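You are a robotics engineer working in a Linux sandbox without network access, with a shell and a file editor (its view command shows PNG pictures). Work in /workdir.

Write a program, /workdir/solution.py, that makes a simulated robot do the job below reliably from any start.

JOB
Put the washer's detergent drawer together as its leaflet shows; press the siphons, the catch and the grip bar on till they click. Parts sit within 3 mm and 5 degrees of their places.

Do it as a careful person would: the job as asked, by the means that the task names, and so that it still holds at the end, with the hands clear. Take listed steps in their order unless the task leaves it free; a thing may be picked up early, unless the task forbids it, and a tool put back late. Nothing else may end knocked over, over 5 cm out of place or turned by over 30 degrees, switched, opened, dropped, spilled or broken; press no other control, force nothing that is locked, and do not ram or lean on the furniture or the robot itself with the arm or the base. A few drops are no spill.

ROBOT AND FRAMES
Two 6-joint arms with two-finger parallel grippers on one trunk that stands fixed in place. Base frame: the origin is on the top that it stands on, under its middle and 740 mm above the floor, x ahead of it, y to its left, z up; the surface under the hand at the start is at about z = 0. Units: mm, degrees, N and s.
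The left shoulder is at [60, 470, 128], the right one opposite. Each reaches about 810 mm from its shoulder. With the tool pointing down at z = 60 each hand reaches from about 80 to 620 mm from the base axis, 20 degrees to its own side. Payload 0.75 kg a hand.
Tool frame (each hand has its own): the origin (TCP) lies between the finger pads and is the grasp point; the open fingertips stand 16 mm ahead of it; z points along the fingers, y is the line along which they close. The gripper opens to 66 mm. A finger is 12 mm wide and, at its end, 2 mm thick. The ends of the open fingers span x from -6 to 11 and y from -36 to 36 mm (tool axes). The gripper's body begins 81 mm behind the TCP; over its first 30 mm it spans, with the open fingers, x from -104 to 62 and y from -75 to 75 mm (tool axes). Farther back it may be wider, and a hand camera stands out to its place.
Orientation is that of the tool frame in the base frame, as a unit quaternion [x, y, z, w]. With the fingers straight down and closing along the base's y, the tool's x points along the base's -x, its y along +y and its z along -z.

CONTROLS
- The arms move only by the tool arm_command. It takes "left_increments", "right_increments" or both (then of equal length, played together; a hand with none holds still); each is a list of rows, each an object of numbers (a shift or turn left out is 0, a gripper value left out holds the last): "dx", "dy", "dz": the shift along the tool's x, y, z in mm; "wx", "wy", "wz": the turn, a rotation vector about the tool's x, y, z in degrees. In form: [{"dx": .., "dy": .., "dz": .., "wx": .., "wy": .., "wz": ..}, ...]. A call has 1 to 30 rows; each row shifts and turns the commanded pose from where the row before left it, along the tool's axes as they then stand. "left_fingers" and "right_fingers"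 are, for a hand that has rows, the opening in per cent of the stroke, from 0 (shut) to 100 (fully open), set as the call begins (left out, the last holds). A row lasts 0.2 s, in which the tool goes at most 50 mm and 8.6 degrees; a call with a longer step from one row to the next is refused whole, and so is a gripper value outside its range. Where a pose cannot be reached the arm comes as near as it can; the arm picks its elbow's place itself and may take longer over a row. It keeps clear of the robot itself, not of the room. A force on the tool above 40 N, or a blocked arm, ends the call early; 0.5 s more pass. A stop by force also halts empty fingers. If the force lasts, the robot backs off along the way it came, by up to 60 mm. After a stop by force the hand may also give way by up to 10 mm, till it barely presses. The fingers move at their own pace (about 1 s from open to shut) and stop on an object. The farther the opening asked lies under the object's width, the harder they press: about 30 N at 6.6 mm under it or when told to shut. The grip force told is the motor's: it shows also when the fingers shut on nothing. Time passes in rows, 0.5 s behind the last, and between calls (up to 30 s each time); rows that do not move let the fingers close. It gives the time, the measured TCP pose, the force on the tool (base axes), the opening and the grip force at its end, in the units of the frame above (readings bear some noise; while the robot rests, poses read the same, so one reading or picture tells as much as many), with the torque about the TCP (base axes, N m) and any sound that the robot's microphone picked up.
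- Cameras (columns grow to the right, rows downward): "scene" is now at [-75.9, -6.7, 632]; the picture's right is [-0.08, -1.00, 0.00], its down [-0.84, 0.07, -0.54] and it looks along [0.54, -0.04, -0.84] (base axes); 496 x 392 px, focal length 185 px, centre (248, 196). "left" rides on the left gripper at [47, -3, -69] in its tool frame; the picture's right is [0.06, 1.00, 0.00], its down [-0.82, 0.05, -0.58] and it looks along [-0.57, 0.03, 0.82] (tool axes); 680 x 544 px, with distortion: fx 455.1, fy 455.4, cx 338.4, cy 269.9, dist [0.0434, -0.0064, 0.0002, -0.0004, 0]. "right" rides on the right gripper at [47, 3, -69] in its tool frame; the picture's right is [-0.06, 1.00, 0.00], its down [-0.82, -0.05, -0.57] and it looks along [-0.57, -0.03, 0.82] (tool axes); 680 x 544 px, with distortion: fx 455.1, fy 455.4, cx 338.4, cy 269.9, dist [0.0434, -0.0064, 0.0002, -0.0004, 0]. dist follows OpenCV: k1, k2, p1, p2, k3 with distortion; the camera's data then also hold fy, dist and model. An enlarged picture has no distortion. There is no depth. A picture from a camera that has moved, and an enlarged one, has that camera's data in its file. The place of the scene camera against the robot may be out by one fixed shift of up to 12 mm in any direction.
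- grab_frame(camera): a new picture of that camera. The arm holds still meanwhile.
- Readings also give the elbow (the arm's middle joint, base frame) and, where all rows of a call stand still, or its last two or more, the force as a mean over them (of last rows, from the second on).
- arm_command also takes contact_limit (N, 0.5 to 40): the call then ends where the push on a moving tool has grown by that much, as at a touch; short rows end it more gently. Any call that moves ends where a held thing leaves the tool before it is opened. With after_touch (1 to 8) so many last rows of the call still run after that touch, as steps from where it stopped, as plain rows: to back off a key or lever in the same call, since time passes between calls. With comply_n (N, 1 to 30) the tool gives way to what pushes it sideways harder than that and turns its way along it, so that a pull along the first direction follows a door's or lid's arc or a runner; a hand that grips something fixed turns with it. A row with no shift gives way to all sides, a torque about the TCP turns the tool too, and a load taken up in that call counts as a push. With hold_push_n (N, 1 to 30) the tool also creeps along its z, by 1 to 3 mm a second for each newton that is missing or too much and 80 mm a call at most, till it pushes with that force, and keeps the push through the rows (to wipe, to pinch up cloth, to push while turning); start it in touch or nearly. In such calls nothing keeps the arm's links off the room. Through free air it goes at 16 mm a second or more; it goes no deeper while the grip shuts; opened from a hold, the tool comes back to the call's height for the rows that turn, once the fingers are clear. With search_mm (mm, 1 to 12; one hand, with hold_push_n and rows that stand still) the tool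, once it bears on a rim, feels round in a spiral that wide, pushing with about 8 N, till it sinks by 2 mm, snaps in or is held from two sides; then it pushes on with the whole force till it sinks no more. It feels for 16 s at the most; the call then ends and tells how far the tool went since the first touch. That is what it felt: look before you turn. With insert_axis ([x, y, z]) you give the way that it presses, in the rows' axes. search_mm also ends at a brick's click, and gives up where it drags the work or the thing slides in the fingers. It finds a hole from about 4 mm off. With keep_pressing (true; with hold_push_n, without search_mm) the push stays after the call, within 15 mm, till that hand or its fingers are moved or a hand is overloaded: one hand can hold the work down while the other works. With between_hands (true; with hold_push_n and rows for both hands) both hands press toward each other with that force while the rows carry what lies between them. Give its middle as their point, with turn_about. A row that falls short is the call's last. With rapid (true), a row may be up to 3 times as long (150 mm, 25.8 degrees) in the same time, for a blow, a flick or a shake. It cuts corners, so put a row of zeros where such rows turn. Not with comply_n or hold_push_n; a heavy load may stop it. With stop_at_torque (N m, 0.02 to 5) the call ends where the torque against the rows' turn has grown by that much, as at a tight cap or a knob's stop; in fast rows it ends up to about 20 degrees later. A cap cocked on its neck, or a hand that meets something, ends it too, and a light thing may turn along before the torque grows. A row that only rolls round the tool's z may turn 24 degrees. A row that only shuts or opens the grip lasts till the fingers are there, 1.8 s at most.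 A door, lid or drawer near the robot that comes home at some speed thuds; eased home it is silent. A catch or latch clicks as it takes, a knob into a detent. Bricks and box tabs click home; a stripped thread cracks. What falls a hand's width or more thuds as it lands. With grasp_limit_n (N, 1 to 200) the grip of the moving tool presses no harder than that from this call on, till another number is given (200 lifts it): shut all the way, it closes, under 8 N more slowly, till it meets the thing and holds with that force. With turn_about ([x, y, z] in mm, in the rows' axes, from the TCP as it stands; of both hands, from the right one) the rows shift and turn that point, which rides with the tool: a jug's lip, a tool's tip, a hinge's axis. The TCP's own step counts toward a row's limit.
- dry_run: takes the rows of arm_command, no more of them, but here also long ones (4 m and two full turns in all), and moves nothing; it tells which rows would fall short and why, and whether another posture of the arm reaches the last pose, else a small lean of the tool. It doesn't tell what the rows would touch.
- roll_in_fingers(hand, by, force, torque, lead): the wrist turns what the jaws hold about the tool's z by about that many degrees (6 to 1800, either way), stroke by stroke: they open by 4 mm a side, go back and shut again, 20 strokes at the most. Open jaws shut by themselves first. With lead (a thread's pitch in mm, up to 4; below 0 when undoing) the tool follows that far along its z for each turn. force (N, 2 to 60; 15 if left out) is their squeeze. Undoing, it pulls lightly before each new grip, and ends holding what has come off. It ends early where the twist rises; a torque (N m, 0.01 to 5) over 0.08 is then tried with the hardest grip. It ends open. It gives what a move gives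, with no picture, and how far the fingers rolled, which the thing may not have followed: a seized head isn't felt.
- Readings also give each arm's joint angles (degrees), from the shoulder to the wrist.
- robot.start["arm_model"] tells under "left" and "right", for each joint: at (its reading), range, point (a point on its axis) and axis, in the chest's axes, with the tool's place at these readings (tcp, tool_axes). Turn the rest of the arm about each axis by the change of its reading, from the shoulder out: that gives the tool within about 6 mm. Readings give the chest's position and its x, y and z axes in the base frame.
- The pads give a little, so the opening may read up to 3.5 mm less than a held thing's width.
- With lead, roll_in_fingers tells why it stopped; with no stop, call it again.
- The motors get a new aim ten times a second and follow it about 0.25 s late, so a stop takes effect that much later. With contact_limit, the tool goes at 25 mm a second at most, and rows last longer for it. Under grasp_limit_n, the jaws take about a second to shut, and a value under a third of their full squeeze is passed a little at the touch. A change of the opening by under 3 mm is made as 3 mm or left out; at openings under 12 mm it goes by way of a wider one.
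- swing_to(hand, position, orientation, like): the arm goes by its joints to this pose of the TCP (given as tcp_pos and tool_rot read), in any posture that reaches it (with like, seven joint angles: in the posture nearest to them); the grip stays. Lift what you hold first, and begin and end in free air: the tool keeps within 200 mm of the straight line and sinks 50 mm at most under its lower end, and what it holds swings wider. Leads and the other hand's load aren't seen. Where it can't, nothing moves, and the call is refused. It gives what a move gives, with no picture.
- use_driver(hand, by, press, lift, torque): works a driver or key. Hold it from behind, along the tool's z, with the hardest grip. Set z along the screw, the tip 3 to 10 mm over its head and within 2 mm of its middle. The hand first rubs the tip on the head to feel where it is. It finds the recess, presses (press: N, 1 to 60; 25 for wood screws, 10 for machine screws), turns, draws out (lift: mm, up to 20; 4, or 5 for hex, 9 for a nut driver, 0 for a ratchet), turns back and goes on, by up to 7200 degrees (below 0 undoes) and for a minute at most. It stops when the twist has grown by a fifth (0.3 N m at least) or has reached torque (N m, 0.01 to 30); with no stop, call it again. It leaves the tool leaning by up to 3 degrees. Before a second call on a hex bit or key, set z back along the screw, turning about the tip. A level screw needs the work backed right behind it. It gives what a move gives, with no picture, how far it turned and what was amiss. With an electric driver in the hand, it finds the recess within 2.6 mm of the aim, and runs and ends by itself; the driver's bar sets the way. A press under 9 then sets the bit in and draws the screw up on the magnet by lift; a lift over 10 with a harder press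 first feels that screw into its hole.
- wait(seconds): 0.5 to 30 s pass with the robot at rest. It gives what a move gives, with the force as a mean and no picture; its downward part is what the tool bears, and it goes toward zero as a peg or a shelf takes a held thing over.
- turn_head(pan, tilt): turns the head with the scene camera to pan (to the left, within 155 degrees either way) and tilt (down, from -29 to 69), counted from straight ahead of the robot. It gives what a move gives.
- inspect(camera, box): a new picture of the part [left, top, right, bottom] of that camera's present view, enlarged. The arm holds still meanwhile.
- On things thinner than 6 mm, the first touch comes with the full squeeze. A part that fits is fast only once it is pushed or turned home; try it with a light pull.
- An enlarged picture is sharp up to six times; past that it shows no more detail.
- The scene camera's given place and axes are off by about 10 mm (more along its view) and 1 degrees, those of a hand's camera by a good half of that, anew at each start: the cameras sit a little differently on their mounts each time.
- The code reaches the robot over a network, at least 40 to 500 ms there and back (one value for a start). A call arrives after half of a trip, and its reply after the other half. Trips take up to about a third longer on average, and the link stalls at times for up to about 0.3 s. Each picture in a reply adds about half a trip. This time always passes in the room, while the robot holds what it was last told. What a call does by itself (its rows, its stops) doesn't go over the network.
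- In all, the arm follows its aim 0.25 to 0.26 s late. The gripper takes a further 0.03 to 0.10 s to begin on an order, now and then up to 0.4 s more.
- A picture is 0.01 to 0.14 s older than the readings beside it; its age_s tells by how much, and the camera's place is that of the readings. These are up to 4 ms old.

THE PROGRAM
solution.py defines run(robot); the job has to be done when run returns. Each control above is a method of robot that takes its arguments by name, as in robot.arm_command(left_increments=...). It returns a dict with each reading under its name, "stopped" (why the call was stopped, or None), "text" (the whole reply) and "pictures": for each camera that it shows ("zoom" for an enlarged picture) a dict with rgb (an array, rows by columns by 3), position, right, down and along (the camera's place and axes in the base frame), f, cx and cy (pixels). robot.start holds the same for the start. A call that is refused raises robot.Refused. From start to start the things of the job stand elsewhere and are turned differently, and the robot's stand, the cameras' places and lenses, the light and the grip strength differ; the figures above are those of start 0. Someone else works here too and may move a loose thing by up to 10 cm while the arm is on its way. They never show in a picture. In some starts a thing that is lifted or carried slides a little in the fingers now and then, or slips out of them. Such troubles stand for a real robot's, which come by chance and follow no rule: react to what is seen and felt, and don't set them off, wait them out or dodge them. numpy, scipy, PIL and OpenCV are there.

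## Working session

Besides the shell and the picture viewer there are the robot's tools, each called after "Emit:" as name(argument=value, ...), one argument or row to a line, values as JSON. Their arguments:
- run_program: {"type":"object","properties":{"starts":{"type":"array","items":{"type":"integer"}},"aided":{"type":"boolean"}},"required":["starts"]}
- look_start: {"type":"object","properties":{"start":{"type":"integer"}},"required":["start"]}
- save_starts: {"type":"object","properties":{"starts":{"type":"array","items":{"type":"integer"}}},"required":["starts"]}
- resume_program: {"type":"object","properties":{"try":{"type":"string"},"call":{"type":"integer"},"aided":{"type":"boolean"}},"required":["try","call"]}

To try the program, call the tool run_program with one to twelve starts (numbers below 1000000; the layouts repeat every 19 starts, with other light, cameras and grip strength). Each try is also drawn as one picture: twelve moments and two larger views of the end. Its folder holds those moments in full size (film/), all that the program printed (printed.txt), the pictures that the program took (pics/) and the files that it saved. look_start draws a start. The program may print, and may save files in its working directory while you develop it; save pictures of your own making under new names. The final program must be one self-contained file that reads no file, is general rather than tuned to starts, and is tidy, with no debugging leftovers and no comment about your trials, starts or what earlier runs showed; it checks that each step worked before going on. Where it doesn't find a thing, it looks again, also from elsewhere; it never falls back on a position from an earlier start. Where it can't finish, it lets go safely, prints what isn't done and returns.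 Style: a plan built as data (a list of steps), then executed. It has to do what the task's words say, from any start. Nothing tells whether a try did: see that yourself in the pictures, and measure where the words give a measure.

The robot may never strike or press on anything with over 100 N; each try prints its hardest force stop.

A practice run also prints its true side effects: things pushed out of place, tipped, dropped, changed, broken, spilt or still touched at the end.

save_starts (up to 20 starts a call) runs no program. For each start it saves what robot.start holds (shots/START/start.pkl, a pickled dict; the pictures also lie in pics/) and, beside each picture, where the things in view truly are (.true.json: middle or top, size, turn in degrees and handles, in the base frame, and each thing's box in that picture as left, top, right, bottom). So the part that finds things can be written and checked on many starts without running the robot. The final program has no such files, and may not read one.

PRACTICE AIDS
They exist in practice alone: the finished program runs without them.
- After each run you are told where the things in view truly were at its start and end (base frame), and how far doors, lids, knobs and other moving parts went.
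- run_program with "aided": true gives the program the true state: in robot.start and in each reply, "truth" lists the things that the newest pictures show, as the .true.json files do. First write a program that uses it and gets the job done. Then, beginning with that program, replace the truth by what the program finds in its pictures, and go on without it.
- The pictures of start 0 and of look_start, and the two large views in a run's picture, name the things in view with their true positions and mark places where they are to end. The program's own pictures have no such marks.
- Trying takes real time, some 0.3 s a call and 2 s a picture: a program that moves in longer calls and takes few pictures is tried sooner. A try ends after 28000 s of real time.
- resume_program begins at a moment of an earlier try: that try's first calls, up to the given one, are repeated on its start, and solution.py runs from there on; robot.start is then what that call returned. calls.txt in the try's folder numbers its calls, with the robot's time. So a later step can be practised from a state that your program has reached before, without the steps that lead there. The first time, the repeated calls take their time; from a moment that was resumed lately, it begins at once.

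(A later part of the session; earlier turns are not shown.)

```bash
cd /workdir && cat dev/g_bench.py
```

```text
# ---------------------------------------------------------------- the bench: what is where, and free ways

# Survey views of the left hand (the right one's are mirrored): target, distance, azimuth, elevation.
BODY_VIEWS = (((-20, 20, 40), 380, -45, 55), ((-20, 20, 40), 330, 0, 60), ((-20, 20, 40), 330, -90, 50),
              ((-20, 60, 40), 300, 30, 70))
AREA_VIEWS = (((50, 330, 10), 400, 55, 60), ((50, 330, 10), 440, 0, 65), ((50, 330, 10), 420, -60, 62),
              ((-170, 100, 10), 400, -70, 70))
SPARE_VIEWS = (((-150, 320, 10), 380, -30, 70), ((150, 400, 10), 380, 10, 60), ((-200, 0, 10), 380, -100, 70),
               ((0, 480, 10), 380, 30, 70), ((110, 100, 10), 330, -20, 60), ((0, 0, 30), 300, -60, 72))
CRUISE = 55.0
# Changes of the joints that take a hand up, or up and in toward its shoulder.
ESCAPES = np.array([(0, shoulder_, elbow, 0, wrist, 0) for shoulder_, elbow, wrist in (
    (-8, 0, 0), (-16, 0, 0), (-28, 0, 0), (-12, 10, 2), (-24, 16, 8))], float)


def gaze(target, distance, azimuth, elevation):
    """The pose of a hand's camera that looks at a target with the hand above it."""
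    along, right = rot_z(azimuth) @ rot_y(elevation) @ X, rot_z(azimuth) @ Y
    return frame(target - distance * along, np.stack([right, np.cross(along, right), along], 1))


def clearance(points, radii, things, room=40.0):
    """How far these spheres stay from the things, if that is less than `room`."""
    low, high = (points - radii[:, None]).min(0), (points + radii[:, None]).max(0)
    for thing in things:
        corners = apply(thing.pose, thing.shape.bounds.corners)
        if (corners.min(0) - high).max() < room and (low - corners.max(0)).max() < room:
            local = apply(inv(thing.pose), points)
            near = np.maximum(thing.shape.low - local, local - thing.shape.high).max(1) - radii < room
            if near.any():
                room = min(room, (thing.shape.distance(local[near]) - radii[near]).min())
    return room


def intersect(part, pose, other):
    """Whether a part in this pose would take up much the same space as another."""
    return np.mean(other.shape.bounds.distance(apply(inv(other.pose) @ pose, part.shape.skin(10))) < 0) > 0.25


def insight(view, thing, others):
    """What a picture tells about a thing's pose, as the inverse of a covariance."""
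    found = view.samples(thing, others, 12, 300)
    if len(found) < 4:
        return np.zeros((6, 6))
    _, normals, shown = view.normals(thing.pose, found)
    points = apply(thing.pose, found[:, 0])
    gradient = view.gradient(points, normals)[0] * shown[:, None]
    rows = np.c_[gradient, np.radians(np.cross(points - thing.middle, gradient))]
    return rows.T @ rows


def vagueness(part, information):
    """How unsure a part's pose stays with this information, in square millimetres."""
    weights = np.r_[1, 1, 1, [np.radians(part.shape.radius) ** 2] * 3]
    return np.diag(np.linalg.inv(information + np.eye(6))) @ weights


class NoWay(Setback):
    """An arm can't get where it should, and hasn't moved."""


class Bench:
    """The two arms and the things round them. The world frame is the board's."""

    def __init__(self, robot):
        self.robot = robot
        self.arms = left, right = [Arm(robot, hand) for hand in SIDES]
        left.mate, right.mate = right, left
        self.parts = make_parts()
        self.board = Thing("board", board_shape(), pose=np.eye(4))
        self.body = Part("drawer body", body_shape(), "white", frame([0, 0, MAT_TOP]), score=1.0)
        self.leaflet = Thing("leaflet", Shape([box((-3, 40), (-235, 260), (0, 315))]), "any",
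                             frame([162, 0, 0], rot_y(30)))
        self.table = Thing("table", Shape([box(3000, 3000, (-100, 0))]), pose=np.eye(4))
        self.fixtures = [Thing("camera pole", Shape(rods=[rod(45, (0, 700))]), "any")] + [
            Thing("arm mount", Shape(rods=[rod(120, (0, 16), x, y), rod(62, (16, 180), x, y)]), "any")
            for x, y, _ in map(shoulder, SIDES)]
        self.chance = np.random.default_rng(0)
        self.origin = self.errand = None

    @property
    def things(self):
        things = self.board, self.body, self.leaflet, *self.fixtures, *self.parts.values()
        return [thing for thing in things if thing.pose is not None]

    def find(self, name):
        return self.parts.get(name, self.body)

    def place_fitted(self):
        """Takes the fitted parts along with the drawer body."""
        for part in self.parts.values():
            if part.on_body is not None:
                part.pose = self.body.pose @ part.on_body

    def nearest_arm(self, point):
        return min(self.arms, key=lambda arm: norm(apply(arm.stand, shoulder(arm.hand)) - point))

    # ---- free ways

    def spheres(self, arm, joints):
        points, radii = arm.cloud(joints, arm.gap)
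        if arm.load:
            skin = apply(arm.tool(joints) @ arm.grip, arm.load.shape.skin(10))
            return np.r_[skin, points], np.r_[[2] * len(skin), radii]
        return points, radii

    def room(self, arm, joints):
        """How far the arm and its load would stay from all things."""
        others = [thing for thing in self.things if thing is not arm.load] + [self.table]
        return clearance(*self.spheres(arm, joints), others)

    def apart(self, arm, joints, mate_joints=None):
        """How far the arm and its load would stay from the other arm."""
        clouds = self.spheres(arm, joints), self.spheres(arm.mate, arm.mate.joints if mate_joints is None else mate_joints)
        (own, own_radii), (other, other_radii) = ([np.r_[part[:-20:8], part[-20:]] for part in cloud] for cloud in clouds)
        return (cdist(own, other) - own_radii[:, None] - other_radii).min() - 20

    def route(self, arm, goal):
        """Waypoints to these joint angles that keep clear of things and of the other arm, and high enough
        to pass over a part that has been moved unseen; None if there are none."""
        def margin(joints):
            height = self.spheres(arm, joints)[0][:, 2].min()
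            return np.array([min(self.room(arm, joints), self.apart(arm, joints)), height - CRUISE])

        @cache
        def clear(start, end, wanted):
            start, end = np.array(start), np.array(end)
            length = norm(arm.tool(start)[:3, 3] - arm.tool(end)[:3, 3]) + 2.5 * norm(end - start)
            for share in sorted(np.linspace(0, 1, 2 + int(length / wanted)), key=lambda share: abs(share - 0.5)):
                joints = start + share * (end - start)
                least = np.minimum(*(room - 1 + wanted / 45 * norm(joints - place) for place, room in ends))
                if (margin(joints) < np.minimum(least, wanted)).any():
                    return False
            return True

        start = arm.joints
        ends = [(place, margin(place)) for place in (start, goal)]
        if ends[1][1][0] < 2:
            return None
        outs, ins = ([[]] + [[place + escape] for escape in ESCAPES] for place in (start, goal))
        ways = sorted((out + in_ for out in outs for in_ in ins),
                      key=lambda way: np.linalg.norm(np.diff([start, *way, goal], axis=0), axis=1).sum() + 4 * len(way))
        detours = [arm.home] + [(start + goal) / 2 + ESCAPES[1] + self.chance.normal(0, 18, 6) for _ in range(30)]
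        ways += [outs[self.chance.integers(1, len(outs))] + [detour] + ins[1] for detour in detours]
        for wanted, way in itertools.product((28, 12), ways):
            way = [np.clip(joints, JOINT_LOW, JOINT_HIGH) for joints in way]
            if all(clear(tuple(a), tuple(b), wanted) for a, b in zip([start] + way, way + [goal])):
                return way + [goal]
        return None

    def move(self, arm, goal):
        way = self.route(arm, goal)
        if way is None and goal is not arm.home and not arm.mate.load:
            self.park(arm.mate)
            way = self.route(arm, goal)
        if way is None:
            raise NoWay(f"no free way for the {arm.hand} arm")
        for joints in way:
            arm.travel(joints)

    def park(self, arm):
        if norm(arm.joints - arm.home) > 10:
            self.move(arm, arm.home)

    # ---- looking

    def view(self, arm, joints, picture=None):
        """The view of that arm's camera; without a picture it only tells what would be in sight."""
        camera = arm.tool(joints) @ arm.mount
        screens = [Screen(apply(inv(arm.mount), piece), 3) for piece in hand_pieces(arm.gap)[:4]]
        pieces = arm.hulls(joints)[-2:] + arm.mate.hulls(arm.mate.joints)
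        screens += [Screen(apply(inv(camera), piece), 2.5) for piece in pieces]
        return View(picture or arm.lens, camera, screens, arm.balance)

    def photograph(self, arm, points=None):
        """A picture of all that the camera sees, or enlarged on these points, and the joints it was taken at."""
        size = np.array(arm.lens["rgb"].shape[1::-1])
        low, high = np.zeros(2), size
        if points is not None:
            pixels = View(arm.lens, arm.tool() @ arm.mount, [], arm.balance).project(points)[0]
            half = size / 2 * np.clip((np.ptp(pixels, axis=0) / size).max() + 0.08, 0.3, 1)
            middle = np.clip((pixels.min(0) + pixels.max(0)) / 2, half, size - half)
            low, high = middle - half, middle + half
        picture = self.robot.inspect(camera=arm.hand, box=[int(side) for side in (*low, *high)])["pictures"]["zoom"]
        return picture, arm.joints_at(camera_pose(picture) @ inv(arm.told_mount))

    def fix(self, arm, picture, joints):
        """Places a picture by the board and the drawer body in it, and lets the arm learn from that."""
        view, landmarks = self.view(arm, joints, picture), [self.board, self.body]
        expected, covariance = view.pose, 2 * arm.camera_doubt(joints)
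        best, tries = (0.0, expected), [0] if len(arm.fixes) > 2 else [0, -14, 14, -28, 28]
        for distance in tries:
            view.pose = shifted(expected, expected[:3, 2] * distance)
            score = place_camera(view, landmarks, self.things, covariance).score(view)
            best = max(best, (score, view.pose), key=lambda entry: entry[0])
            if score > 0.82:
                break
        score, view.pose = best
        if score > (0.55 if len(arm.fixes) > 2 else 0.72):
            result = fit([(view, thing) for thing in landmarks], {view: (view.pose, doubt(20, 5))}, self.things, (4, 3))
            arm.learn(joints, view.pose, result.covariance[view])
        view.pose = best[1] if score > 0.55 else expected
        note("fix", view, landmarks, score=score, off=twist_between(expected, best[1]))
        return view

    def look(self, arm):
        return self.fix(arm, *self.photograph(arm))

    def take_post(self, arm, target, distance, azimuth, elevation):
        """Takes the camera to one of the survey's views; tells whether it could."""
        side = -SIDES[arm.hand]
        for flatter, closer in itertools.product((0, 8, 16), (0, 30, -30, 60)):
            camera = gaze(np.multiply(target, [1, side, 1]), distance - closer, side * azimuth, elevation - flatter)
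            joints = arm.solve(camera @ inv(arm.mount))
            if joints is not None and self.room(arm, joints) >= 30:
                self.move(arm, joints)
                return True
        return False

    def viewpoints(self, arm, target, distances, elevations, mate_ends=()):
        """The joint angles from which the arm's camera can look at a spot, keeping clear of the other arm
        at these angles of its joints."""
        found = []
        for distance, azimuth, elevation in itertools.product(distances, range(0, 360, 20), elevations):
            joints = arm.solve(gaze(target, distance, azimuth, elevation) @ inv(arm.mount))
            if joints is not None and self.room(arm, joints) > 25:
                if all(self.apart(arm, joints, place) > 15 for place in mate_ends):
                    found.append(joints)
        return found

    def insights(self, arm, posts, part):
        """What the camera would tell about the part's pose from each of these places."""
        views = [self.view(arm, joints) for joints in posts]
        for view in views:
            view.screens = view.screens if arm.mate.load else view.screens[:4]
        return [insight(view, part, self.things) for view in views]

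    def take_best(self, arm, posts, costs):
        """Goes to the cheapest of these places to which there is a free way."""
        costs = [cost * (1 + norm(joints - arm.joints) / 600) for joints, cost in zip(posts, costs)]
        for index in np.argsort(costs)[:8]:
            with suppress(NoWay):
                return self.move(arm, posts[index])
        raise NoWay(f"the {arm.hand} camera can't get a good view")

    # ---- finding things

    def set_stand(self, shift):
        """Takes it that the robot's base frame has its origin there."""
        stand = frame(shift * np.array([1, 1, 0]))
        for arm in self.arms:
            arm.stand = stand
        for fixture in self.fixtures:
            fixture.pose = stand

    def place_widely(self, view, landmarks, places, covariance):
        """Places a picture by the landmarks, from several guesses at the camera's shift. Returns the score."""
        best, fitted = (0.0, view.pose), [part for part in self.parts.values() if part.on_body is not None]
        for place in places:
            view.pose = shifted(view.told, np.r_[place, 0])
            score = place_camera(view, landmarks, landmarks + fitted, covariance).score(view)
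            best = max(best, (score, view.pose), key=lambda entry: entry[0])
            if score > 0.8:
                break
        score, view.pose = best
        return score

    def get_bearings(self):
        """Takes the arms aside and finds the board: roughly with the scene camera, then with a hand's."""
        for arm in self.arms:
            arm.resume()
            arm.travel(np.where(np.arange(6) == 0, arm.joints, arm.home))
            arm.travel(arm.home)
        picture = self.robot.grab_frame(camera="scene")["pictures"]["scene"]
        view, landmarks = View(picture, camera_pose(picture), [], np.ones(3)), [self.board, self.body]
        self.place_widely(view, landmarks, itertools.product((-300, -370, -440), (-80, 0, 80)), doubt(35, 1.5))
        pixel, by_size = view.project(self.body.middle)[0], view.middle - view.told[:3, 3]
        view.pose = view.told
        self.set_stand((by_size + self.body.middle - view.ground(pixel, self.body.middle[2])) / 2)
        for arm, post in itertools.product(self.arms, BODY_VIEWS):
            if self.take_post(arm, *post):
                picture, joints = self.photograph(arm)
                view = self.view(arm, joints, picture)
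                score = self.place_widely(view, landmarks, itertools.product((0, 55, -55), repeat=2), doubt(25, 4))
                note("bearings", view, [self.board, self.body], score=score, stand=arm.stand[:2, 3], shift=view.middle - view.told[:3, 3])
                if score > 0.58:
                    return self.set_stand(arm.stand[:3, 3] + view.middle - view.told[:3, 3])
        raise Setback("the drawer body is nowhere to be seen")

    def find_body(self):
        """Finds the drawer body afresh with the camera of a free hand."""
        places = sorted(itertools.product((0, 45, -45, 90, -90), repeat=2), key=norm)[:21]
        for arm, post in itertools.product(self.arms, BODY_VIEWS):
            if not arm.load and self.take_post(arm, *post):
                picture, joints = self.photograph(arm)
                view = self.view(arm, joints, picture)
                self.body.score = self.place_widely(view, [self.body], places, doubt(22, 4))
                note("body", view, [self.body], score=self.body.score, shift=view.middle - view.told[:3, 3])
                if self.body.score > 0.55:
                    seen = view.told @ inv(view.pose) @ self.body.pose
                    self.body.pose = frame([*seen[:2, 3], MAT_TOP], rot_z(rotvec(seen)[2]))
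                    return self.place_fitted()
        raise Setback("the drawer body is nowhere to be seen")

    def calibrate(self, arm):
        """Measures the camera's mount, its colour cast and the arm's errors on views of the drawer body."""
        shots = [self.photograph(arm) for post in BODY_VIEWS if self.take_post(arm, *post)]
        mount, score = find_mount([picture for picture, _ in shots], arm.told_mount, arm.gap)
        arm.mount = mount if score > 0.6 else arm.told_mount
        for picture, joints in shots:
            self.whiten(arm, self.view(arm, joints, picture))
            self.whiten(arm, self.fix(arm, picture, joints))
        if len(arm.fixes) < 3:
            raise Setback(f"the {arm.hand} camera doesn't find the drawer body")

    def whiten(self, arm, view):
        """Sets the camera's white balance by the drawer body."""
        shown = view.silhouette(self.body.shape, self.body.pose) & (1 - view.robot_mask())
        pixels = view.smooth[shown > 0] / view.balance
        pixels = pixels[pixels[:, 2] > np.median(pixels[:, 2])]
        arm.balance = 175 / np.percentile(pixels, 40, axis=0)

    def scan(self, view, parts):
        """Looks for loose parts in a picture, and keeps for each the best find so far."""
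        for part in parts:
            score, pose = search([view], part, self.things)
            rivals = [other for other in self.parts.values() if other is not part and other.pose is not None
                      and pose is not None and intersect(part, pose, other)]
            if score > max(part.score, 0.58, *(other.score for other in rivals)):
                part.pose, part.score, part.sightings = pose, score, [view]
                for other in rivals:
                    other.lose()
        note("scan", view, [p for p in parts if p.pose is not None])
        view.forget()

    def survey(self):
        self.get_bearings()
        for name, (x, y) in RACKS.items():
            self.parts[name].pose, self.parts[name].score = frame([x, y, BOARD_TOP], rot_z(90 if y else 0)), 0.7
        loose = [part for part in self.parts.values() if part.name not in RACKS]
        for arm in self.arms:
            self.calibrate(arm)
            for post in AREA_VIEWS:
                if self.take_post(arm, *post):
                    self.scan(self.look(arm), loose)
            self.park(arm)

    def hunt(self, part):
        """Goes through the survey's views and further ones, those next to where the part was last made
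        out first, till it is found."""
        posts = [(arm, post) for arm in self.arms for post in AREA_VIEWS + SPARE_VIEWS]
        posts.sort(key=lambda entry: norm(np.multiply(entry[1][0], [1, -SIDES[entry[0].hand], 1]) - part.last_seen))
        for arm, post in posts:
            if part.score < 0.66 and self.take_post(arm, *post):
                self.scan(self.look(arm), [part])
        if part.pose is None:
            raise Setback(f"the {part.name} is nowhere to be seen")

    def look_closely(self, part, views, spoilt):
        """A picture of a part that adds most to these views, and is taken from elsewhere than the spoilt ones."""
        arm, distance = self.nearest_arm(part.middle), max(190, 2.4 * part.shape.radius)
        posts = self.viewpoints(arm, part.middle, (distance, distance + 70), (42, 56, 70))
        known, costs = sum(insight(view, part, self.things) for view in views), []
        for joints, more in zip(posts, self.insights(arm, posts, part)):
            sight = (arm.tool(joints) @ arm.mount)[:3, 3] - part.middle
            likeness = sum(ramp(angle_between(sight, eye - part.middle), 60, 15) for eye in spoilt)
            costs.append(vagueness(part, known + more) * (1 + 8 * likeness))
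        self.take_best(arm, posts, costs)
        return self.look(arm)

    def locate(self, part):
        """Looks at a loose part from close by till two views agree on its pose."""
        views, spoilt, doubts = [], [], 0
        if part.pose is not None:
            part.last_seen = part.middle
        for _ in range(9):
            if part.pose is None:
                self.hunt(part)
            view = self.look_closely(part, views, spoilt)
            score, pose = search(views + [view], part, self.things, True)
            if score < 0.62 and views:
                alone = search([view], part, self.things, True)
                if alone[0] > 0.62:
                    views, (score, pose) = [], alone
            note("locate", view, [Part("", part.shape, part.colour, pose)] * (pose is not None), score=score, moved=pose is not None and twist_between(part.pose, pose, part.middle), at=part.middle)
            if score > 0.58:
                views, doubts = views + [view], 0
                part.pose, part.score, part.sightings = pose, score, views
                if len(views) > 1 and score > 0.66 or len(views) > 2:
                    return
            else:
                spoilt, doubts = spoilt + [view.middle], doubts + 1
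                if doubts > 2 or score < 0.3:
                    views, doubts = [], 0
                    part.lose()
        raise Setback(f"the {part.name} can't be made out")
```

```bash
cd /workdir && cat dev/h_grasp.py dev/j_plan.py
```

```text
# ---------------------------------------------------------------- choosing grasps

STANDOFF, LIFT, RISE, REGRASP_COST = 60.0, 45.0, 28.0, 5.0
SPOTS = [(x, side * y) for x in (-120, -60, 0, 60) for y in (215, 280, 345, 490) for side in SIGNS]
SPOTS += [(-240, y) for y in range(-200, 201, 100)]


@dataclass
class Access:
    """How an arm takes or leaves a part: the part's pose, the tool's pose in it, the fingers' opening,
    how cramped the hand is there, and whether the pose is the part's seat."""
    arm: Arm
    pose: np.ndarray
    grasp: np.ndarray
    width: float
    opening: float = 0.0
    tightness: float = np.inf
    final: bool = False

    @property
    def tool(self):
        return self.pose @ self.grasp


def backed(tool, distance):
    return tool @ frame([0, 0, -distance])


def hand_room(tool, gap, things):
    points, radii = hand_cloud(round(gap))
    return clearance(apply(tool, points), radii, things, 10.0)


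def strain(arm, tools, rise):
    """How awkward each of these tool poses is for the arm; infinite if it can't come, stay and go."""
    joints, able = arm.reach(tools, 20)
    above, able_above = arm.reach(shifted(tools, rise * UP), 10)
    able &= able_above & arm.reach(backed(tools, STANDOFF), 10)[1]
    elbow = 0.5 * (joints[..., 2] + above[..., 2])
    cost = (2 * (1 + tools[..., 2, 2]) + 2.5 * ramp(elbow, 70, 35) + ramp(joints[..., 4], 35, 14)
            + ramp(abs(joints[..., 5]), 130, 170) + ramp(abs(joints[..., 3]), 60, 120))
    return np.where(able & (tools[..., 2, 2] < -0.45), cost, np.inf)


class Planner:
    """Finds a grasp that takes a part to its seat, or the first of a few with stops to regrasp between."""

    def __init__(self, bench, part, slack):
        """The fingertips may brush the ground as if it lay lower by `slack`."""
        self.bench, self.part, self.slack = bench, part, slack
        self.others = [thing for thing in bench.things if thing not in (part, bench.board)]
        self.others += [Thing("", thing.shape, pose=frame(-slack * UP)) for thing in (bench.board, bench.table)]
        self.grasps, itself = [], [Thing("", part.shape, pose=np.eye(4))]
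        for grasp, width, penalty in part.grasps:
            rooms = [hand_room(grasp @ frame(off), width + 1.5, itself) for off in ((0, 0, 0), (2, 0, 2), (-2, 0, 2))]
            if rooms[0] > -1:
                self.grasps.append((grasp, width, penalty + 1.2 * (min(rooms) < -1)))
        self.twins = np.array([frame(axes=rot_z(turn)) for turn in part.turns])
        self.poses, self.costs, self.checked = [], [], {}

    def add(self, pose, rise=LIFT):
        """Adds a pose of the part, with a hopeful cost for each arm, grasp and twin of the pose."""
        tools = pose @ self.twins @ np.array([grasp for grasp, _, _ in self.grasps])[:, None]
        corners = np.array([np.concatenate(hand_pieces(width + 9)) for _, width, _ in self.grasps])
        lowest = (tools[..., 2, :3] @ corners.transpose(0, 2, 1)).min(-1) + tools[..., 2, 3]
        penalty = np.array([[penalty] for _, _, penalty in self.grasps])
        usable = lowest > apply(pose, self.part.shape.corners)[:, 2].min() - 2 - self.slack
        penalty = np.where(usable & ((penalty < REGRASP_ONLY) | (len(self.poses) != 1)), penalty, np.inf)
        penalty += [[0.8 * sum(np.allclose(grasp, other) for other in self.part.tried)] for grasp, _, _ in self.grasps]
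        self.poses.append(pose)
        self.costs.append(np.concatenate([strain(arm, tools, rise) + penalty for arm in self.bench.arms]))

    def access(self, index, hold, twin):
        """The access with the widest opening that has room; its tightness is infinite if none has."""
        grasp, width, _ = self.grasps[hold % len(self.grasps)]
        arm = self.bench.arms[hold // len(self.grasps)]
        way = Access(arm, self.poses[index] @ self.twins[twin], grasp, width, final=index == 1)
        things, shut = self.others + [Thing("", self.part.shape, pose=way.pose)], hand_room(way.tool, width, self.others)
        for wider in (22, 14, 9) if shut > 0.9 else ():
            way.opening = min(max(width + wider, 13), STROKE)
            rooms = list(itertools.takewhile(lambda room: room > min(2, wider / 10), (
                hand_room(backed(way.tool, back), way.opening, things) for back in (0, 12, 30))))
            if len(rooms) == 3:
                spare = min(hand_room(backed(way.tool, STANDOFF), STROKE, things),
                            hand_room(shifted(way.tool, 20 * UP), width, self.others))
                if spare > 3:
                    way.tightness = (22 - wider) / 10 + 1.5 * ramp(min(shut, *rooms), 4, 1) + 2 * ramp(spare, 10, 3)
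                break
        return way

    def free(self, pose):
        """Whether the ground is level and clear all round the part in this pose."""
        points = apply(pose, self.part.shape.bounds.skin(10)) * [1, 1, 0]
        points = np.concatenate([points + 14 * side for side in (X, -X, Y, -Y)])
        ground = ground_height(points)
        return np.ptp(ground) == 0 and clearance(points + (ground[0] + 6.5) * UP, 0 * ground, self.others) > 4

    def stops(self):
        """Poses in which the part could be set down: near its way, and between the arms."""
        part, found = self.part, []
        near = sorted(SPOTS, key=lambda spot: sum(norm(spot - pose[:2, 3]) for pose in self.poses))
        for up in part.stands:
            for yaw in range(0, 180 if up[2] > 0.99 and len(part.turns) > 1 else 360, 30):
                for spots, count in ((near, 3), (sorted(SPOTS, key=lambda spot: abs(spot[1])), 1)):
                    found += itertools.islice(filter(self.free, (resting(part.shape, up, yaw, s) for s in spots)), count)
        return found

    def cheapest(self):
        """The cheapest chain of (pose, hold, twin) from the first pose to the second, as far as is known."""
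        costs = np.array([cost.min(1) for cost in self.costs])
        ahead = [costs[1]]
        for _ in range(2 * (len(costs) > 2)):
            ahead.append((costs + (costs + ahead[-1]).min(1, keepdims=True)).min(0) + REGRASP_COST)
        totals = [(costs[0] + later).min() for later in ahead]
        level, index, chain = int(np.argmin(totals)), 0, []
        for level in range(level, -1, -1):
            hold = int((costs[index] + ahead[level]).argmin())
            after = int((costs[:, hold] + (costs + ahead[level - 1]).min(1)).argmin()) if level else 1
            chain += [(place, hold, int(self.costs[place][hold].argmin())) for place in (index, after)]
            index = after
        return min(totals), chain

    def plan(self, seat, rise):
        """Returns the access to take the part by and the one to leave it by, or None."""
        self.add(self.part.pose)
        self.add(seat, rise)
        while True:
            total, chain = self.cheapest()
            unchecked = [link for link in chain if link not in self.checked]
            if total > 2 * REGRASP_COST and len(self.poses) == 2 and (stops := self.stops()):
                for stop in stops:
                    self.add(stop)
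            elif total == np.inf:
                return None
            elif unchecked:
                index, hold, twin = link = unchecked[0]
                self.checked[link] = self.access(*link)
                self.costs[index][hold, twin] += self.checked[link].tightness
            else:
                return self.checked[chain[0]], self.checked[chain[1]]


def choose_grasp(bench, part, seat, rise):
    for slack in (0, 2.5, 5):
        if ways := Planner(bench, part, slack).plan(seat, rise):
            return ways
    raise Setback(f"no grasp takes the {part.name} to its place")


# ---------------------------------------------------------------- the plan

@dataclass(frozen=True)
class Step:
    """A part, what it goes on, its seat there, the heights over that seat of the edges that it has to
    get past, and whether it is pressed on till it clicks."""
    part: str
    host: str
    seat: tuple
    lips: tuple
    clicks: bool = False


PLAN = [
    Step("long divider", "drawer body", (5, 0, 4), (48, 44)),
    Step("liquid flap", "drawer body", (-29.7, 45, 4), (48, 44)),
    Step("short divider", "drawer body", (-29.7, -45, 4), (48, 44)),
    Step("softener cup", "drawer body", (34.8, 68, 4), (48, 12)),
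    Step("bleach cup", "drawer body", (34.8, -12, 4), (48, 12)),
    Step("softener siphon", "softener cup", (0, 0, 8.2), (30,), clicks=True),
    Step("bleach siphon", "bleach cup", (0, 0, 8.2), (30,), clicks=True),
    Step("release catch", "drawer body", (35, -85, 36), (12,), clicks=True),
    Step("front panel", "drawer body", (0, 144.5, 0), (52, 50)),
    Step("grip bar", "front panel", (0, 0, 66), (8,), clicks=True),
]


ATTEMPTS = 6


def fetch(bench, step):
    """Gets the step's part into a hand, held so that it can be fitted. Returns how it is to be left,
    or None if it turns out to sit in its place."""
    part = bench.parts[step.part]
    for _ in range(5):
        if not any(arm.load for arm in bench.arms):
            bench.locate(part)
            if seated(bench, step):
                return None
            seat = bench.find(step.host).pose @ frame(step.seat)
            bench.origin, bench.errand = choose_grasp(bench, part, seat, step.lips[0] + RISE)
            note("plan", part=part.name, hand=bench.origin.arm.hand, final=bench.errand.final, leans=[angle_between(w.tool[:3, 2], -UP) for w in (bench.origin, bench.errand)], width=bench.origin.width, joints=bench.origin.arm.solve(bench.errand.tool, 0))
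            take(bench, part, bench.origin)
            if not engaged(bench, step):
                lift(bench, bench.origin.arm, LIFT)
        if bench.errand.final:
            return bench.errand
        set_down(bench, bench.errand)
    raise Setback(f"the {part.name} can't be taken the right way")


def do_step(bench, step):
    if bench.body.score < 0.45:
        bench.find_body()
    part, way = bench.parts[step.part], fetch(bench, step)
    if way:
        Fitting(bench, step, way).carry_out()
    part.on_body = inv(bench.body.pose) @ part.pose


def recover(bench):
    """Gets both hands clear of the work after a setback."""
    for arm in sorted(bench.arms, key=lambda arm: arm.load is None):
        with suppress(Setback):
            if bench.room(arm, arm.joints) < 8:
                arm.relax()
                lift(bench, arm, 15)
            if not arm.load and arm.gap < STROKE - 3:
                arm.set_gap(STROKE)


def persist(bench, action, *arguments):
    """Carries out an action, and takes it up afresh after each setback. Tells whether it was done."""
    for _ in range(ATTEMPTS):
        try:
            action(bench, *arguments)
            return True
        except Setback as trouble:
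            print(f"Setback: {trouble}.")
            note("SETBACK", why=trouble)
            recover(bench)
    return False


def withdraw(bench):
    """Puts what is still held back where it was taken from, and takes both arms aside."""
    if any(arm.load for arm in bench.arms):
        set_down(bench, bench.origin)
    for arm in sorted(bench.arms, key=lambda arm: -arm.tool()[2, 3]):
        bench.park(arm)


def run(robot):
    bench, steps = Bench(robot), list(PLAN)
    if persist(bench, Bench.survey):
        while steps and persist(bench, do_step, steps[0]):
            print(f"The {steps.pop(0).part} is in place.")
    persist(bench, withdraw)
    print("Not done: " + ", ".join(step.part for step in steps) + "." if steps else "The drawer is put together.")
```

```bash
cd /workdir && cat dev/i_hands.py; cat dev/devtail.txt dev/full.txt dev/mk.sh
```

```text
# ---------------------------------------------------------------- taking and leaving parts

FINGERTIPS = np.array([TIP + 8 * X, TIP - 8 * X])


def confirm(bench, arm, part):
    """Checks a loose part's pose once more from just above it; returns it as this arm has to aim for it."""
    view, expected, results = bench.look(arm), part.pose, []
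    shifts = sweep(view, [part], bench.things, [np.eye(4)], 6 * view.f / norm(part.middle - view.middle))
    for part.pose in [expected] + [pan(view, part.middle, pixels) @ expected for _, pixels in shifts]:
        results.append((refine(part.sightings + [view], part, bench.things, doubt(2.5, 2), 3), part.pose))
    result, part.pose = max(results, key=lambda entry: entry[0].score(part) + entry[0].score(view))
    note("pregrasp", view, [part], score=result.score(view), all=result.score(part), colour=overlap(view, part, *colour_masks(view, part, bench.things)), n=result.counts.get((view, part)), moved=twist_between(expected, part.pose, part.middle), arm=twist_between(view.pose, arm.tool() @ arm.mount, part.middle)[:3])
    if result.counts.get((view, part), 0) > 15 and result.score(view) < 0.45:
        part.pose = expected
        raise Setback(f"the {part.name} isn't where it was")
    return arm.tool() @ arm.mount @ inv(view.pose) @ part.pose


def take(bench, part, way):
    """Grips a loose part."""
    arm, part.pose = way.arm, way.pose
    part.tried.append(way.grasp)
    bench.park(arm.mate)
    bench.move(arm, arm.solve(backed(way.tool, STANDOFF), 0))
    way.pose = confirm(bench, arm, part)
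    arm.set_gap(way.opening)
    for back, across, down in ((22, 1.5, 4), (0, 1.2, 1.5)):
        arm.glide(backed(way.tool, back))
        arm.settle(backed(way.tool, back), FINGERTIPS, across, down)
    miss = twist_between(np.eye(4), inv(way.tool) @ arm.tool())
    arm.set_gap(0, 8)
    note("gripped", gap=arm.gap, width=way.width, miss=miss, after=twist_between(np.eye(4), inv(way.tool) @ arm.tool()))
    part.sightings = []
    if not max(0.8, way.width - 4) < arm.gap < way.width + 2.5:
        let_go(arm, max(way.opening, arm.gap + 8))
        raise Setback(f"the fingers didn't close on the {part.name} as they should")
    arm.load, arm.held_gap, arm.grip = part, arm.gap, inv(way.grasp @ nudged(np.eye(4), miss * [1, 0, 1, 0, 1, 0]))


def lift(bench, arm, least):
    """Takes the hand straight up by that much at least, and on till it is clear of all things."""
    goals = [shifted(arm.tool(), height * UP) for height in np.arange(least, 110, 10)]
    goals = [goal for goal in goals if arm.solve(goal, 5) is not None]
    if goals:
        arm.glide(next((goal for goal in goals if bench.room(arm, arm.solve(goal, 5)) > 8), goals[-1]), 7)


def let_go(arm, opening):
    """Opens the fingers and draws them back the way they point."""
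    arm.load = None
    arm.relax()
    arm.set_gap(opening)
    arm.glide(backed(arm.tool(), 25), 5, 0)
    arm.glide(backed(arm.tool(), STANDOFF - 25))
    arm.set_gap(STROKE, 4)


def grip_doubt(arm, shift, turn):
    """The covariance of a held part's pose, from the doubts along and about the tool's axes."""
    tool = arm.tool()
    lever = np.radians(np.cross(tool[:3, :3].T, arm.load.middle - tool[:3, 3])).T
    rates = np.block([[tool[:3, :3], lever], [np.zeros((3, 3)), tool[:3, :3]]])
    return rates @ doubt(shift, turn) @ rates.T


def track(bench, arm, views, shift, turn):
    """Measures the pose of what the arm holds, which may be off by so much along and about the tool's axes,
    or by much more if it has slid in the fingers. Returns the score."""
    part, tool, view = arm.load, arm.tool(), views[-1]
    expected, best = part.pose, (0.0, part.pose)
    for shift, turn, lead in ((shift, turn, 0), ((6, 2, 6), (2, 20, 2), 0.07)):
        part.pose, steps = expected, int(turn[1] * np.radians(part.shape.radius) / 0.6)
        covariance = grip_doubt(arm, shift, turn)
        motions = [nudged(np.eye(4), np.r_[0, 0, 0, angle * tool[:3, 1]], apply(tool, [TIP[0], 0, 8]))
                   for angle in np.linspace(-2.5, 2.5, 2 * steps + 1) * turn[1] * (steps > 0)]
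        reach = 2.5 * max(shift) * view.f / norm(part.middle - view.middle) + 4
        starts = [pan(view, part.middle, pixels) @ motion @ expected
                  for motion, pixels in sweep(view, [part], bench.things, motions, reach)]
        score = best_fit(views, part, bench.things, [expected] + starts, (expected, covariance))
        if lead: note("widetrack", score=score, before=best[0], moved=twist_between(expected, part.pose, part.middle))
        if score > best[0] + lead:
            best = score, part.pose
        if score > 0.64:
            break
    score, part.pose = best
    for v in views: note("track", v, [part, bench.body], score=score, moved=twist_between(expected, part.pose, part.middle))
    arm.grip = inv(tool) @ part.pose
    return score


def set_down(bench, way):
    """Puts the held part down on a free spot, to take it again in another way."""
    arm, part = way.arm, way.arm.load
    bench.move(arm, arm.solve(shifted(way.tool, LIFT * UP), 0))
    picture, joints = bench.photograph(arm)
    track(bench, arm, [bench.view(arm, joints, picture)], (2.5, 1, 2.5), (1, 5, 1))
    goal = nearest_twin(part, way.pose, part.pose) @ inv(arm.grip)
    arm.glide(shifted(goal, 8 * UP))
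    arm.glide(goal, 2, 0)
    let_go(arm, way.opening)


# ---------------------------------------------------------------- fitting a part into its seat

class Fitting:
    """Steers the part that an arm holds into its seat, while the other hand's camera watches."""

    def __init__(self, bench, step, way):
        self.bench, self.step, self.way = bench, step, way
        self.arm, self.part, self.host = way.arm, bench.parts[step.part], bench.find(step.host)
        corners = self.part.shape.bounds.corners
        self.feet = corners[corners[:, 2] == corners[:, 2].min()]
        self.views = {}

    @property
    def seat(self):
        return nearest_twin(self.part, self.host.pose @ frame(self.step.seat), self.part.pose)

    @property
    def miss(self):
        """From each of the part's lower corners to its place."""
        return apply(self.seat, self.feet) - apply(self.part.pose, self.feet)

    @property
    def height(self):
        return -self.miss[:, 2].min()

    def goal(self, height):
        return shifted(self.seat, height * UP) @ inv(self.arm.grip)

    def sight(self, arm):
        """An enlarged picture of the part and its seat, placed by the drawer body as that was last seen.
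        Returns it with the pose at which its camera was expected and the doubt about that."""
        bench, corners, seat = self.bench, self.part.shape.bounds.corners, self.seat
        around = seat[:3, 3] + block((-50, 50), (-50, 50), (45,))
        picture, joints = bench.photograph(arm, np.r_[apply(self.part.pose, corners), apply(seat, corners), around])
        view, own, earlier = bench.view(arm, joints, picture), arm.camera_doubt(joints), self.views.get(arm)
        if earlier is not None:
            view.pose, view.score = earlier.pose @ inv(earlier.told) @ view.told, earlier.score
            own = own * min(1, 0.15 + norm(view.middle - earlier.middle) / 20) ** 2
        expected, loose = view.pose, 2 * own + doubt((2.5, 2.5, 0), (0, 0, 0.6))
        score = fit([(view, bench.body)], {view: (expected, loose)}, bench.things, (6, 4, 3)).score(view)
        if score < view.score - 0.04:
            nearby, view.pose = view.pose, expected
            shifts = [(x, y, 0) for x, y in itertools.product((-4, 0, 4), repeat=2)]
            if place_camera(view, [bench.body], bench.things, loose, shifts).score(view) < score + 0.03:
                view.pose = nearby
        self.views[arm] = view
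        return view, (expected, own)

    def look(self):
        """Takes a picture with each hand and finds from both where the drawer body has slid to."""
        bench, body = self.bench, self.bench.body
        priors = dict(self.sight(arm) for arm in (self.arm, self.arm.mate))
        views, priors[body] = list(priors), (body.pose, doubt((2, 2, 0.01), (0.01, 0.01, 0.7)))
        result = fit([(view, body) for view in views], priors, bench.things, (4, 3, 2.5))
        bench.place_fitted()
        for view in views:
            view.score = result.score(view)
        note("sight", score=[v.score for v in views], own=twist_between(priors[views[0]][0], views[0].pose, self.part.middle), mate=twist_between(priors[views[1]][0], views[1].pose, self.part.middle)[:3], body=twist_between(priors[body][0], body.pose, self.part.middle)[[0, 1, 5]])
        body.score = result.score(body)
        if body.score < 0.45:
            for view in views: note("badsight", view, [body])
            raise Setback("the drawer body isn't where it was")
        return views

    def see(self, shift=(1, 0.6, 1), turn=(0.4, 1.5, 0.4)):
        """Measures the held part against its seat; it may have moved in the fingers by so much."""
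        score = track(self.bench, self.arm, self.look(), shift, turn)
        note("  at", miss=self.miss[[0, 3]].ravel(), pressed=self.arm.tool()[2, 3] - self.arm.tool(self.arm.aim - self.arm.lag)[2, 3], force=self.arm.force[2])
        if score < 0.35:
            raise Setback(f"the {self.part.name} isn't seen in the hand")

    def post_watcher(self):
        """Takes the other hand's camera to where it adds most to the holding hand's own."""
        bench, arm, part = self.bench, self.arm, self.part
        now, distance = (arm.joints, part.pose), max(200, 2.2 * part.shape.radius)
        seated = arm.reach(self.goal(0), 0)[0], self.seat
        posts = bench.viewpoints(arm.mate, (part.middle + apply(self.seat, part.shape.middle)) / 2,
                                 (distance, distance + 60), (24, 36, 50), (now[0], seated[0]))
        costs = np.zeros(len(posts))
        for (arm.joints, part.pose), weight in ((seated, 0.3), (now, 1)):
            own = 0.3 * bench.insights(arm, [arm.joints], part)[0]
            costs += [weight * vagueness(part, own + more) for more in bench.insights(arm.mate, posts, part)]
        bench.take_best(arm.mate, posts, costs)

    def measure(self):
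        """The first look at the held part over its seat, and at the part that it goes on."""
        bench, host = self.bench, self.host
        self.post_watcher()
        self.see((2.5, 2, 2.5), (1.5, 5, 1.5))
        if host is not bench.body:
            was = host.pose
            result = fit([(view, host) for view in self.views.values()], {host: (host.pose, doubt(0.7, 0.5))},
                         bench.things, (8, 6, 4, 3, 2.5))
            if result.score(host) > 0.45:
                host.on_body = inv(bench.body.pose) @ host.pose
            bench.place_fitted()
            for view in self.views.values(): note("host", view, [host], score=result.score(host), moved=twist_between(was, host.pose, self.seat[:3, 3]))

    def feel(self, drop, sway, lever=0.0):
        """Goes down so far, swaying, and corrects what the part is off to the sides and tilted. A part that
        has turned in the fingers is tilted back further by `lever`, to bear on its high end."""
        arm, middle = self.arm, apply(self.part.pose, self.feet).mean(0)
        twist = twist_between(self.part.pose, shifted(self.seat, -self.miss[:, 2].mean() * UP), middle)
        closing = arm.tool()[:3, 1]
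        tilt = 0.7 * twist[3:] * [1, 1, 0] + lever * (twist[3:] @ closing) * closing
        aside = nudged(np.eye(4), np.clip(0.7 * twist, -2, 2) * [1, 1, 0, 0, 0, 1], middle)
        onward = nudged(np.eye(4), np.r_[0, 0, -drop, np.clip(tilt, -2.5, 2.5)], middle)
        arm.wiggle(aside, onward, apply(arm.grip, self.feet), sway)

    def pass_lip(self, lip):
        """Feels the part past an edge that lies so high over its seat; tells whether it went in."""
        stalls, lowest = 0, self.height
        while self.height > lip - 2.5:
            before, askew = self.height, np.ptp(self.miss[:, 2])
            if stalls > 3 or askew > 13:
                return False
            if askew > 3 and before - askew < lip:
                self.feel(np.clip(4 - askew / 2, 0, 2), swaying(2.2 + 0.3 * stalls, 26, (1, 1.5)), lever=0.9)
            elif before > lip + 8:
                self.feel(before - lip - 3, swaying(0.8, 6 + int(before - lip) // 3))
            else:
                self.feel(1.2 if stalls and before < lip + 2 else 3.5, swaying(1.6 + 0.4 * stalls, 26))
            self.see()
            touching = self.height - np.ptp(self.miss[:, 2]) < lip + 1.5
            stalls = stalls + (1 if touching else 0.5) if self.height > lowest - 0.8 else 0
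            lowest = min(lowest, self.height)
        return True

    def insert(self):
        """Gets the part past all the edges on the way to its seat."""
        arm, top = self.arm, self.step.lips[0]
        self.bench.move(arm, arm.solve(shifted(self.way.tool, (top + RISE) * UP), 0))
        arm.glide(self.goal(top + 16))
        self.measure()
        for _ in range(4):
            arm.glide(self.goal(top + 12), 3)
            arm.glide(self.goal(top + 3.5), 2)
            self.see()
            if all(self.pass_lip(lip) for lip in self.step.lips):
                return
            note("retry")
            arm.glide(shifted(arm.tool(), (top + 16 + self.miss[:, 2].max()) * UP), 4, 0)
            self.see()
        raise Setback(f"the {self.part.name} doesn't go in")

    def lower(self):
        """Takes the part down to its seat between the guides that it has entered."""
        for _ in range(4):
            lowest = -self.miss[:, 2].mean()
            if lowest < 1 or lowest < 3 and self.arm.force[2] > 9:
                break
            self.feel(lowest + 1, swaying(0.8, 6 + int(lowest / 3)))
            self.see()
        if np.abs(self.miss[:, :2].mean(0)).max() > 3.5 or self.height > 8:
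            raise Setback(f"the {self.part.name} doesn't go down to its seat")

    def press(self):
        """Takes the part down and presses it on till it clicks."""
        self.feel(self.height - 1, swaying(0.8, 6 + int(self.height / 3)))
        self.arm.press(self.part.middle)
        self.part.clicked = self.arm.clicked
        if not self.part.clicked:
            self.see((2.5, 1, 2.5), (1, 4, 1))
            if engaged(self.bench, self.step):
                let_go(self.arm, self.way.opening)
            raise Setback(f"the {self.part.name} doesn't click")

    def check(self):
        """Looks at the part with both cameras once it is let go."""
        bench, part = self.bench, self.part
        part.on_body = inv(bench.body.pose) @ part.pose
        try:
            views = self.look()
        finally:
            part.on_body = None
        starts = [part.pose] + [shifted(self.seat, height * UP) for height in (0, 2, 4)]
        score = best_fit(views, part, bench.things, starts, (self.seat, doubt(3, 3)))
        note("check", views[0], [part, bench.body], score=score, off=twist_between(self.seat, part.pose, part.middle))
        note("check", views[1], [part, bench.body])
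        if score < 0.45 or not seated(bench, self.step):
            raise Setback(f"the {part.name} isn't seen in its seat")

    def carry_out(self):
        self.arm.clicked = self.part.clicked = False
        if engaged(self.bench, self.step):
            self.measure()
        else:
            self.insert()
        if self.step.clicks:
            self.press()
        else:
            self.lower()
        let_go(self.arm, self.way.opening)
        self.check()


def misfit(bench, step):
    """The twist by which the step's part, as last seen, is off its seat."""
    part, seat = bench.parts[step.part], bench.find(step.host).pose @ frame(step.seat)
    return twist_between(nearest_twin(part, seat, part.pose), part.pose, part.middle)


def engaged(bench, step):
    """Whether the part is past all the edges on the way to its seat."""
    off = misfit(bench, step)
    return norm(off[:2]) < 4 and off[2] < step.lips[-1] - 2 and norm(off[3:]) < 8


def seated(bench, step):
    off = misfit(bench, step)
    return bench.parts[step.part].clicked == step.clicks and np.abs(off[:3]).max() < 3 and norm(off[3:]) < 4.5


# ======== DEV ========
import pickle, time, sys, os, io, traceback
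np.set_printoptions(precision=2, suppress=True, linewidth=200)
cv2.setNumThreads(1)
DEV = {'calls': 0, 'log': [], 'n': 0, 'f': None, 't': 0.0}
def say(*a):
    if DEV['f'] is None: DEV['f'] = open('dev.txt', 'w')
    print('[%d %.0fs]' % (DEV['calls'], DEV['t']), *a, file=DEV['f'], flush=True)
def fmt(v):
    if isinstance(v, (float, np.floating)): return '%.2f' % v
    if isinstance(v, np.ndarray): return '[' + ' '.join('%.1f' % x if abs(x) > 5 else '%.2f' % x for x in v.ravel()) + ']'
    if isinstance(v, (list, tuple)): return '(' + ' '.join(fmt(x) for x in v) + ')'
    return str(v)
def note(tag, view=None, things=(), **k):
    if view is not None:
        DEV['n'] += 1; tag = 'v%03d_%s' % (DEV['n'], tag)
        im = view.rgb.copy()
        for t in things:
            s = view.samples(t, DEV['bench'].things, 4, 2500)
            for u in view.project(apply(t.pose, s[:, 0]))[0]:
                cv2.circle(im, tuple((u * 16).round().astype(int)), 9, (255, 0, 0) if t.colour not in ('orange', 'brown') else (0, 255, 255), -1, cv2.LINE_AA, 4)
        cv2.imwrite(tag + '.jpg', im[::-1, ::-1, ::-1], [cv2.IMWRITE_JPEG_QUALITY, 88])
    say(tag, ' '.join('%s=%s' % (a, fmt(b)) for a, b in k.items()))
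class Spy:
    def __init__(s, robot): s.r = robot; s.start = robot.start; s.Refused = robot.Refused
    def __getattr__(s, name):
        f = getattr(s.r, name)
        def g(**k):
            r = f(**k); DEV['calls'] += 1; DEV['t'] = r.get('time_s', DEV['t'])
            b = DEV.get('bench')
            DEV['log'].append((DEV['calls'], name, k, {a: v for a, v in r.items() if a != 'pictures'}, b and [(a.aim, a.lag) for a in b.arms]))
            if r.get('stopped'): say('STOPPED', r['stopped'])
            if 'out of reach' in r.get('text', ''): say('STOPPED', [l for l in r['text'].split('\n') if 'out of reach' in l][0][55:])
            for l in r.get('text', '').split('\n'):
                if any(w in l.lower() for w in ('sound', 'click', 'thud', 'heard')): say('SOUND', l)
            return r
        return g
class Pick(pickle.Pickler):
    def persistent_id(s, o):
        if isinstance(o, Spy): return 'robot'
        if isinstance(o, type) and globals().get(o.__name__) is o and o.__name__ in OWN: return 'class ' + o.__name__
    def reducer_override(s, o):
        if isinstance(o, View): o.forget()
        if type(o).__name__ in OWN and not isinstance(o, type): return blank, (type(o).__name__,), o.__dict__
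        return NotImplemented
OWN = [n for n, v in list(globals().items()) if isinstance(v, type) and v.__module__ == __name__ and n not in ('Spy', 'Pick')]
def blank(name): return object.__new__(globals()[name])
Pick.persistent_id = lambda s, o: 'robot' if isinstance(o, Spy) else 'blank' if o is blank else None
class Unpick(pickle.Unpickler):
    def persistent_load(s, p): return blank if p == 'blank' else DEV['robot']
def checkpoint(bench, tag):
    say('CHECKPOINT', tag, 'call', DEV['calls'], 'cpu %.0f' % time.process_time())
    with open('ck_%s.pkl' % tag, 'wb') as f: Pick(f).dump((bench, DEV['calls'], DEV['n']))
    pickle.dump(DEV['log'], open('log.pkl', 'wb'))
def restore(path):
    bench, DEV['calls'], DEV['n'] = Unpick(open(path, 'rb')).load()
    fresh = make_parts()
    for n, p in bench.parts.items():
        for a in ('grasps', 'ups', 'turns', 'shape', 'stands'): setattr(p, a, getattr(fresh[n], a))
    DEV['bench'] = bench
    for p in bench.parts.values(): p.__dict__.setdefault('tried', [])
    if 'fixtures' not in bench.__dict__:
        bench.fixtures = [Thing("camera pole", Shape(rods=[rod(45, (0, 700))]), "any")] + [Thing("arm mount", Shape(rods=[rod(120, (0, 16), x, y), rod(62, (16, 180), x, y)]), "any") for x, y, _ in map(shoulder, SIDES)]
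        for f in bench.fixtures: f.pose = bench.pole.pose
    for a in bench.arms:
        a.__dict__.setdefault('clicked', False); a.__dict__.setdefault('held_gap', a.gap)
    for a in ('origin', 'errand'): bench.__dict__.setdefault(a, None)
    if bench.body.score == 0: bench.body.score = 1.0
    return bench
def steps_from(b, i, upto=10):
    for step in PLAN[i:upto]:
        say('STEP', step.part)
        ok = persist(b, do_step, step)
        if not ok: print('FAILED', step.part); say('FAILED', step.part); break
        checkpoint(b, step.part.replace(' ', '_'))
    persist(b, withdraw)
_insert = Fitting.insert
def _spy_insert(s): checkpoint(s.bench, 'held_%s_%d' % (s.part.name.replace(' ', '_'), DEV['calls'])); _insert(s)
Fitting.insert = _spy_insert
_init = Bench.__init__
def _spy_init(s, robot): _init(s, robot); DEV['bench'] = s
Bench.__init__ = _spy_init
def run(robot):
    DEV['robot'] = robot = Spy(robot)
    try: dev_run(robot)
    except Exception: say(traceback.format_exc()); print(traceback.format_exc()[-700:])
    pickle.dump(DEV['log'], open('log.pkl', 'wb'))
def dev_run(robot):
    b = Bench(robot)
    if persist(b, Bench.survey):
        checkpoint(b, 'survey'); steps_from(b, 0)
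#!/bin/bash
# usage: mk.sh experiment_file
cd /workdir; { echo "import os; os.environ['OPENBLAS_NUM_THREADS']='1'"; cat dev/[a-z]_*.py | sed 's/^def run(robot)/def real_run(robot)/'; cat dev/devtail.txt; cat $1; } > solution.py; python3 -c "import ast;ast.parse(open('/workdir/solution.py').read())"
```

```bash
cd /workdir && cat dev/sub.py; cat dev/ck.py; ls dev; ls /tmp/*.py; python3 - <<'E'
import pickle, numpy as np
d=pickle.load(open('/workdir/dev/mounts.pkl','rb'))
print(d.keys()); k='52r'; print(type(d[k])); 
x=d[k]
print(x.keys() if isinstance(x,dict) else [type(a) for a in x])
E
```

```text
def sub(f,a,b,n=1):
    f='/workdir/dev/'+f; s=open(f).read(); assert s.count(a)==n,(f,a,s.count(a)); open(f,'w').write(s.replace(a,b))
# offline: load a checkpoint
src="import os\n"+''.join(open(f).read() for f in sorted(__import__('glob').glob('/workdir/dev/[a-z]_*.py')))+open('/workdir/dev/devtail.txt').read()
exec(compile(src,'all','exec'))
exec(open('/workdir/dev/off.py').read().replace("for f in sorted(glob.glob('/workdir/dev/[a-z]_*.py')): exec(compile(open(f).read(),f,'exec'))",""))
DEV['robot']=None
def note(*a,**k): print(a[0],' '.join('%s=%s' % (x, fmt(y)) for x, y in k.items()))
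def offview(b,arm,path):
    pic=loadpic(path); j=arm.joints_at(camera_pose(pic)@inv(arm.told_mount))
    arm.joints=inverse(arm.hand,camera_pose(pic)@inv(arm.told_mount))[0]; 
    return pic,arm.joints
def callpic(run,call):
    n=[int(l.split()[0]) for l in open(f'/workdir/runs/{run}/calls.txt') if 'inspect' in l]
    return sorted(glob.glob(f'/workdir/runs/{run}/pics/*_zoom.png'),key=lambda f:int(f.split('/')[-1].split('_')[0]))[n.index(call)]
def callview(b,run,call,fix=True):
    """sets both arms to where they were at that call, returns (arm, view)"""
    L=pickle.load(open(f'/workdir/runs/{run}/log.pkl','rb'))
    e=[x for x in L if x[0]==call][0]; arm=b.arms[e[2]['camera']=='right']
    r=[x for x in L if x[0]<call and 'left_tcp_pos' in x[3]][-1][3]
    for a in b.arms: a.read(r)
    pic=loadpic(callpic(run,call)); j=arm.joints_at(camera_pose(pic)@inv(arm.told_mount))
    return arm,(b.fix(arm,pic,j) if fix else b.view(arm,j,pic))
a_geom.py
b_models.py
base0.py
bundle.py
c_vision.py
ck.py
d_arm.py
devtail.txt
e_arm.py
f_parts.py
full.txt
g_bench.py
h_grasp.py
i_hands.py
j_plan.py
jl.py
k0.py
lg.sh
loc9.pkl
loc9.py
loc9b.py
measure.py
mk.sh
mont.py
mounts.pkl
off.py
plan_test.txt
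sm.py
sub.py
t_servo.txt
v0.py
/tmp/a.py
/tmp/b.py
/tmp/bear.py
/tmp/ck.py
/tmp/d.py
/tmp/dbg.py
/tmp/find.py
/tmp/find2.py
/tmp/k.py
/tmp/plan.py
/tmp/t.py
/tmp/t2.py
/tmp/t3.py
/tmp/t4.py
/tmp/t5.py
/tmp/t6.py
/tmp/t7.py
/tmp/t8.py
/tmp/t9.py
/tmp/tt.py
/tmp/x1.py
dict_keys(['22l', '22r', '23l', '23r', '25l', '25r', '27l', '27r', '34l', '34r', '37l', '37r', '45l', '45r', '46l', '46r', '47l', '47r', '48l', '48r', '49l', '49r', '50l', '50r', '51l', '51r', '52l', '52r', '53l', '53r', '54l', '54r', '55l', '55r', '56l', '56r'])
<class 'dict'>
dict_keys(['pics', 'told', 'mount', 'gap', 'seat'])
```

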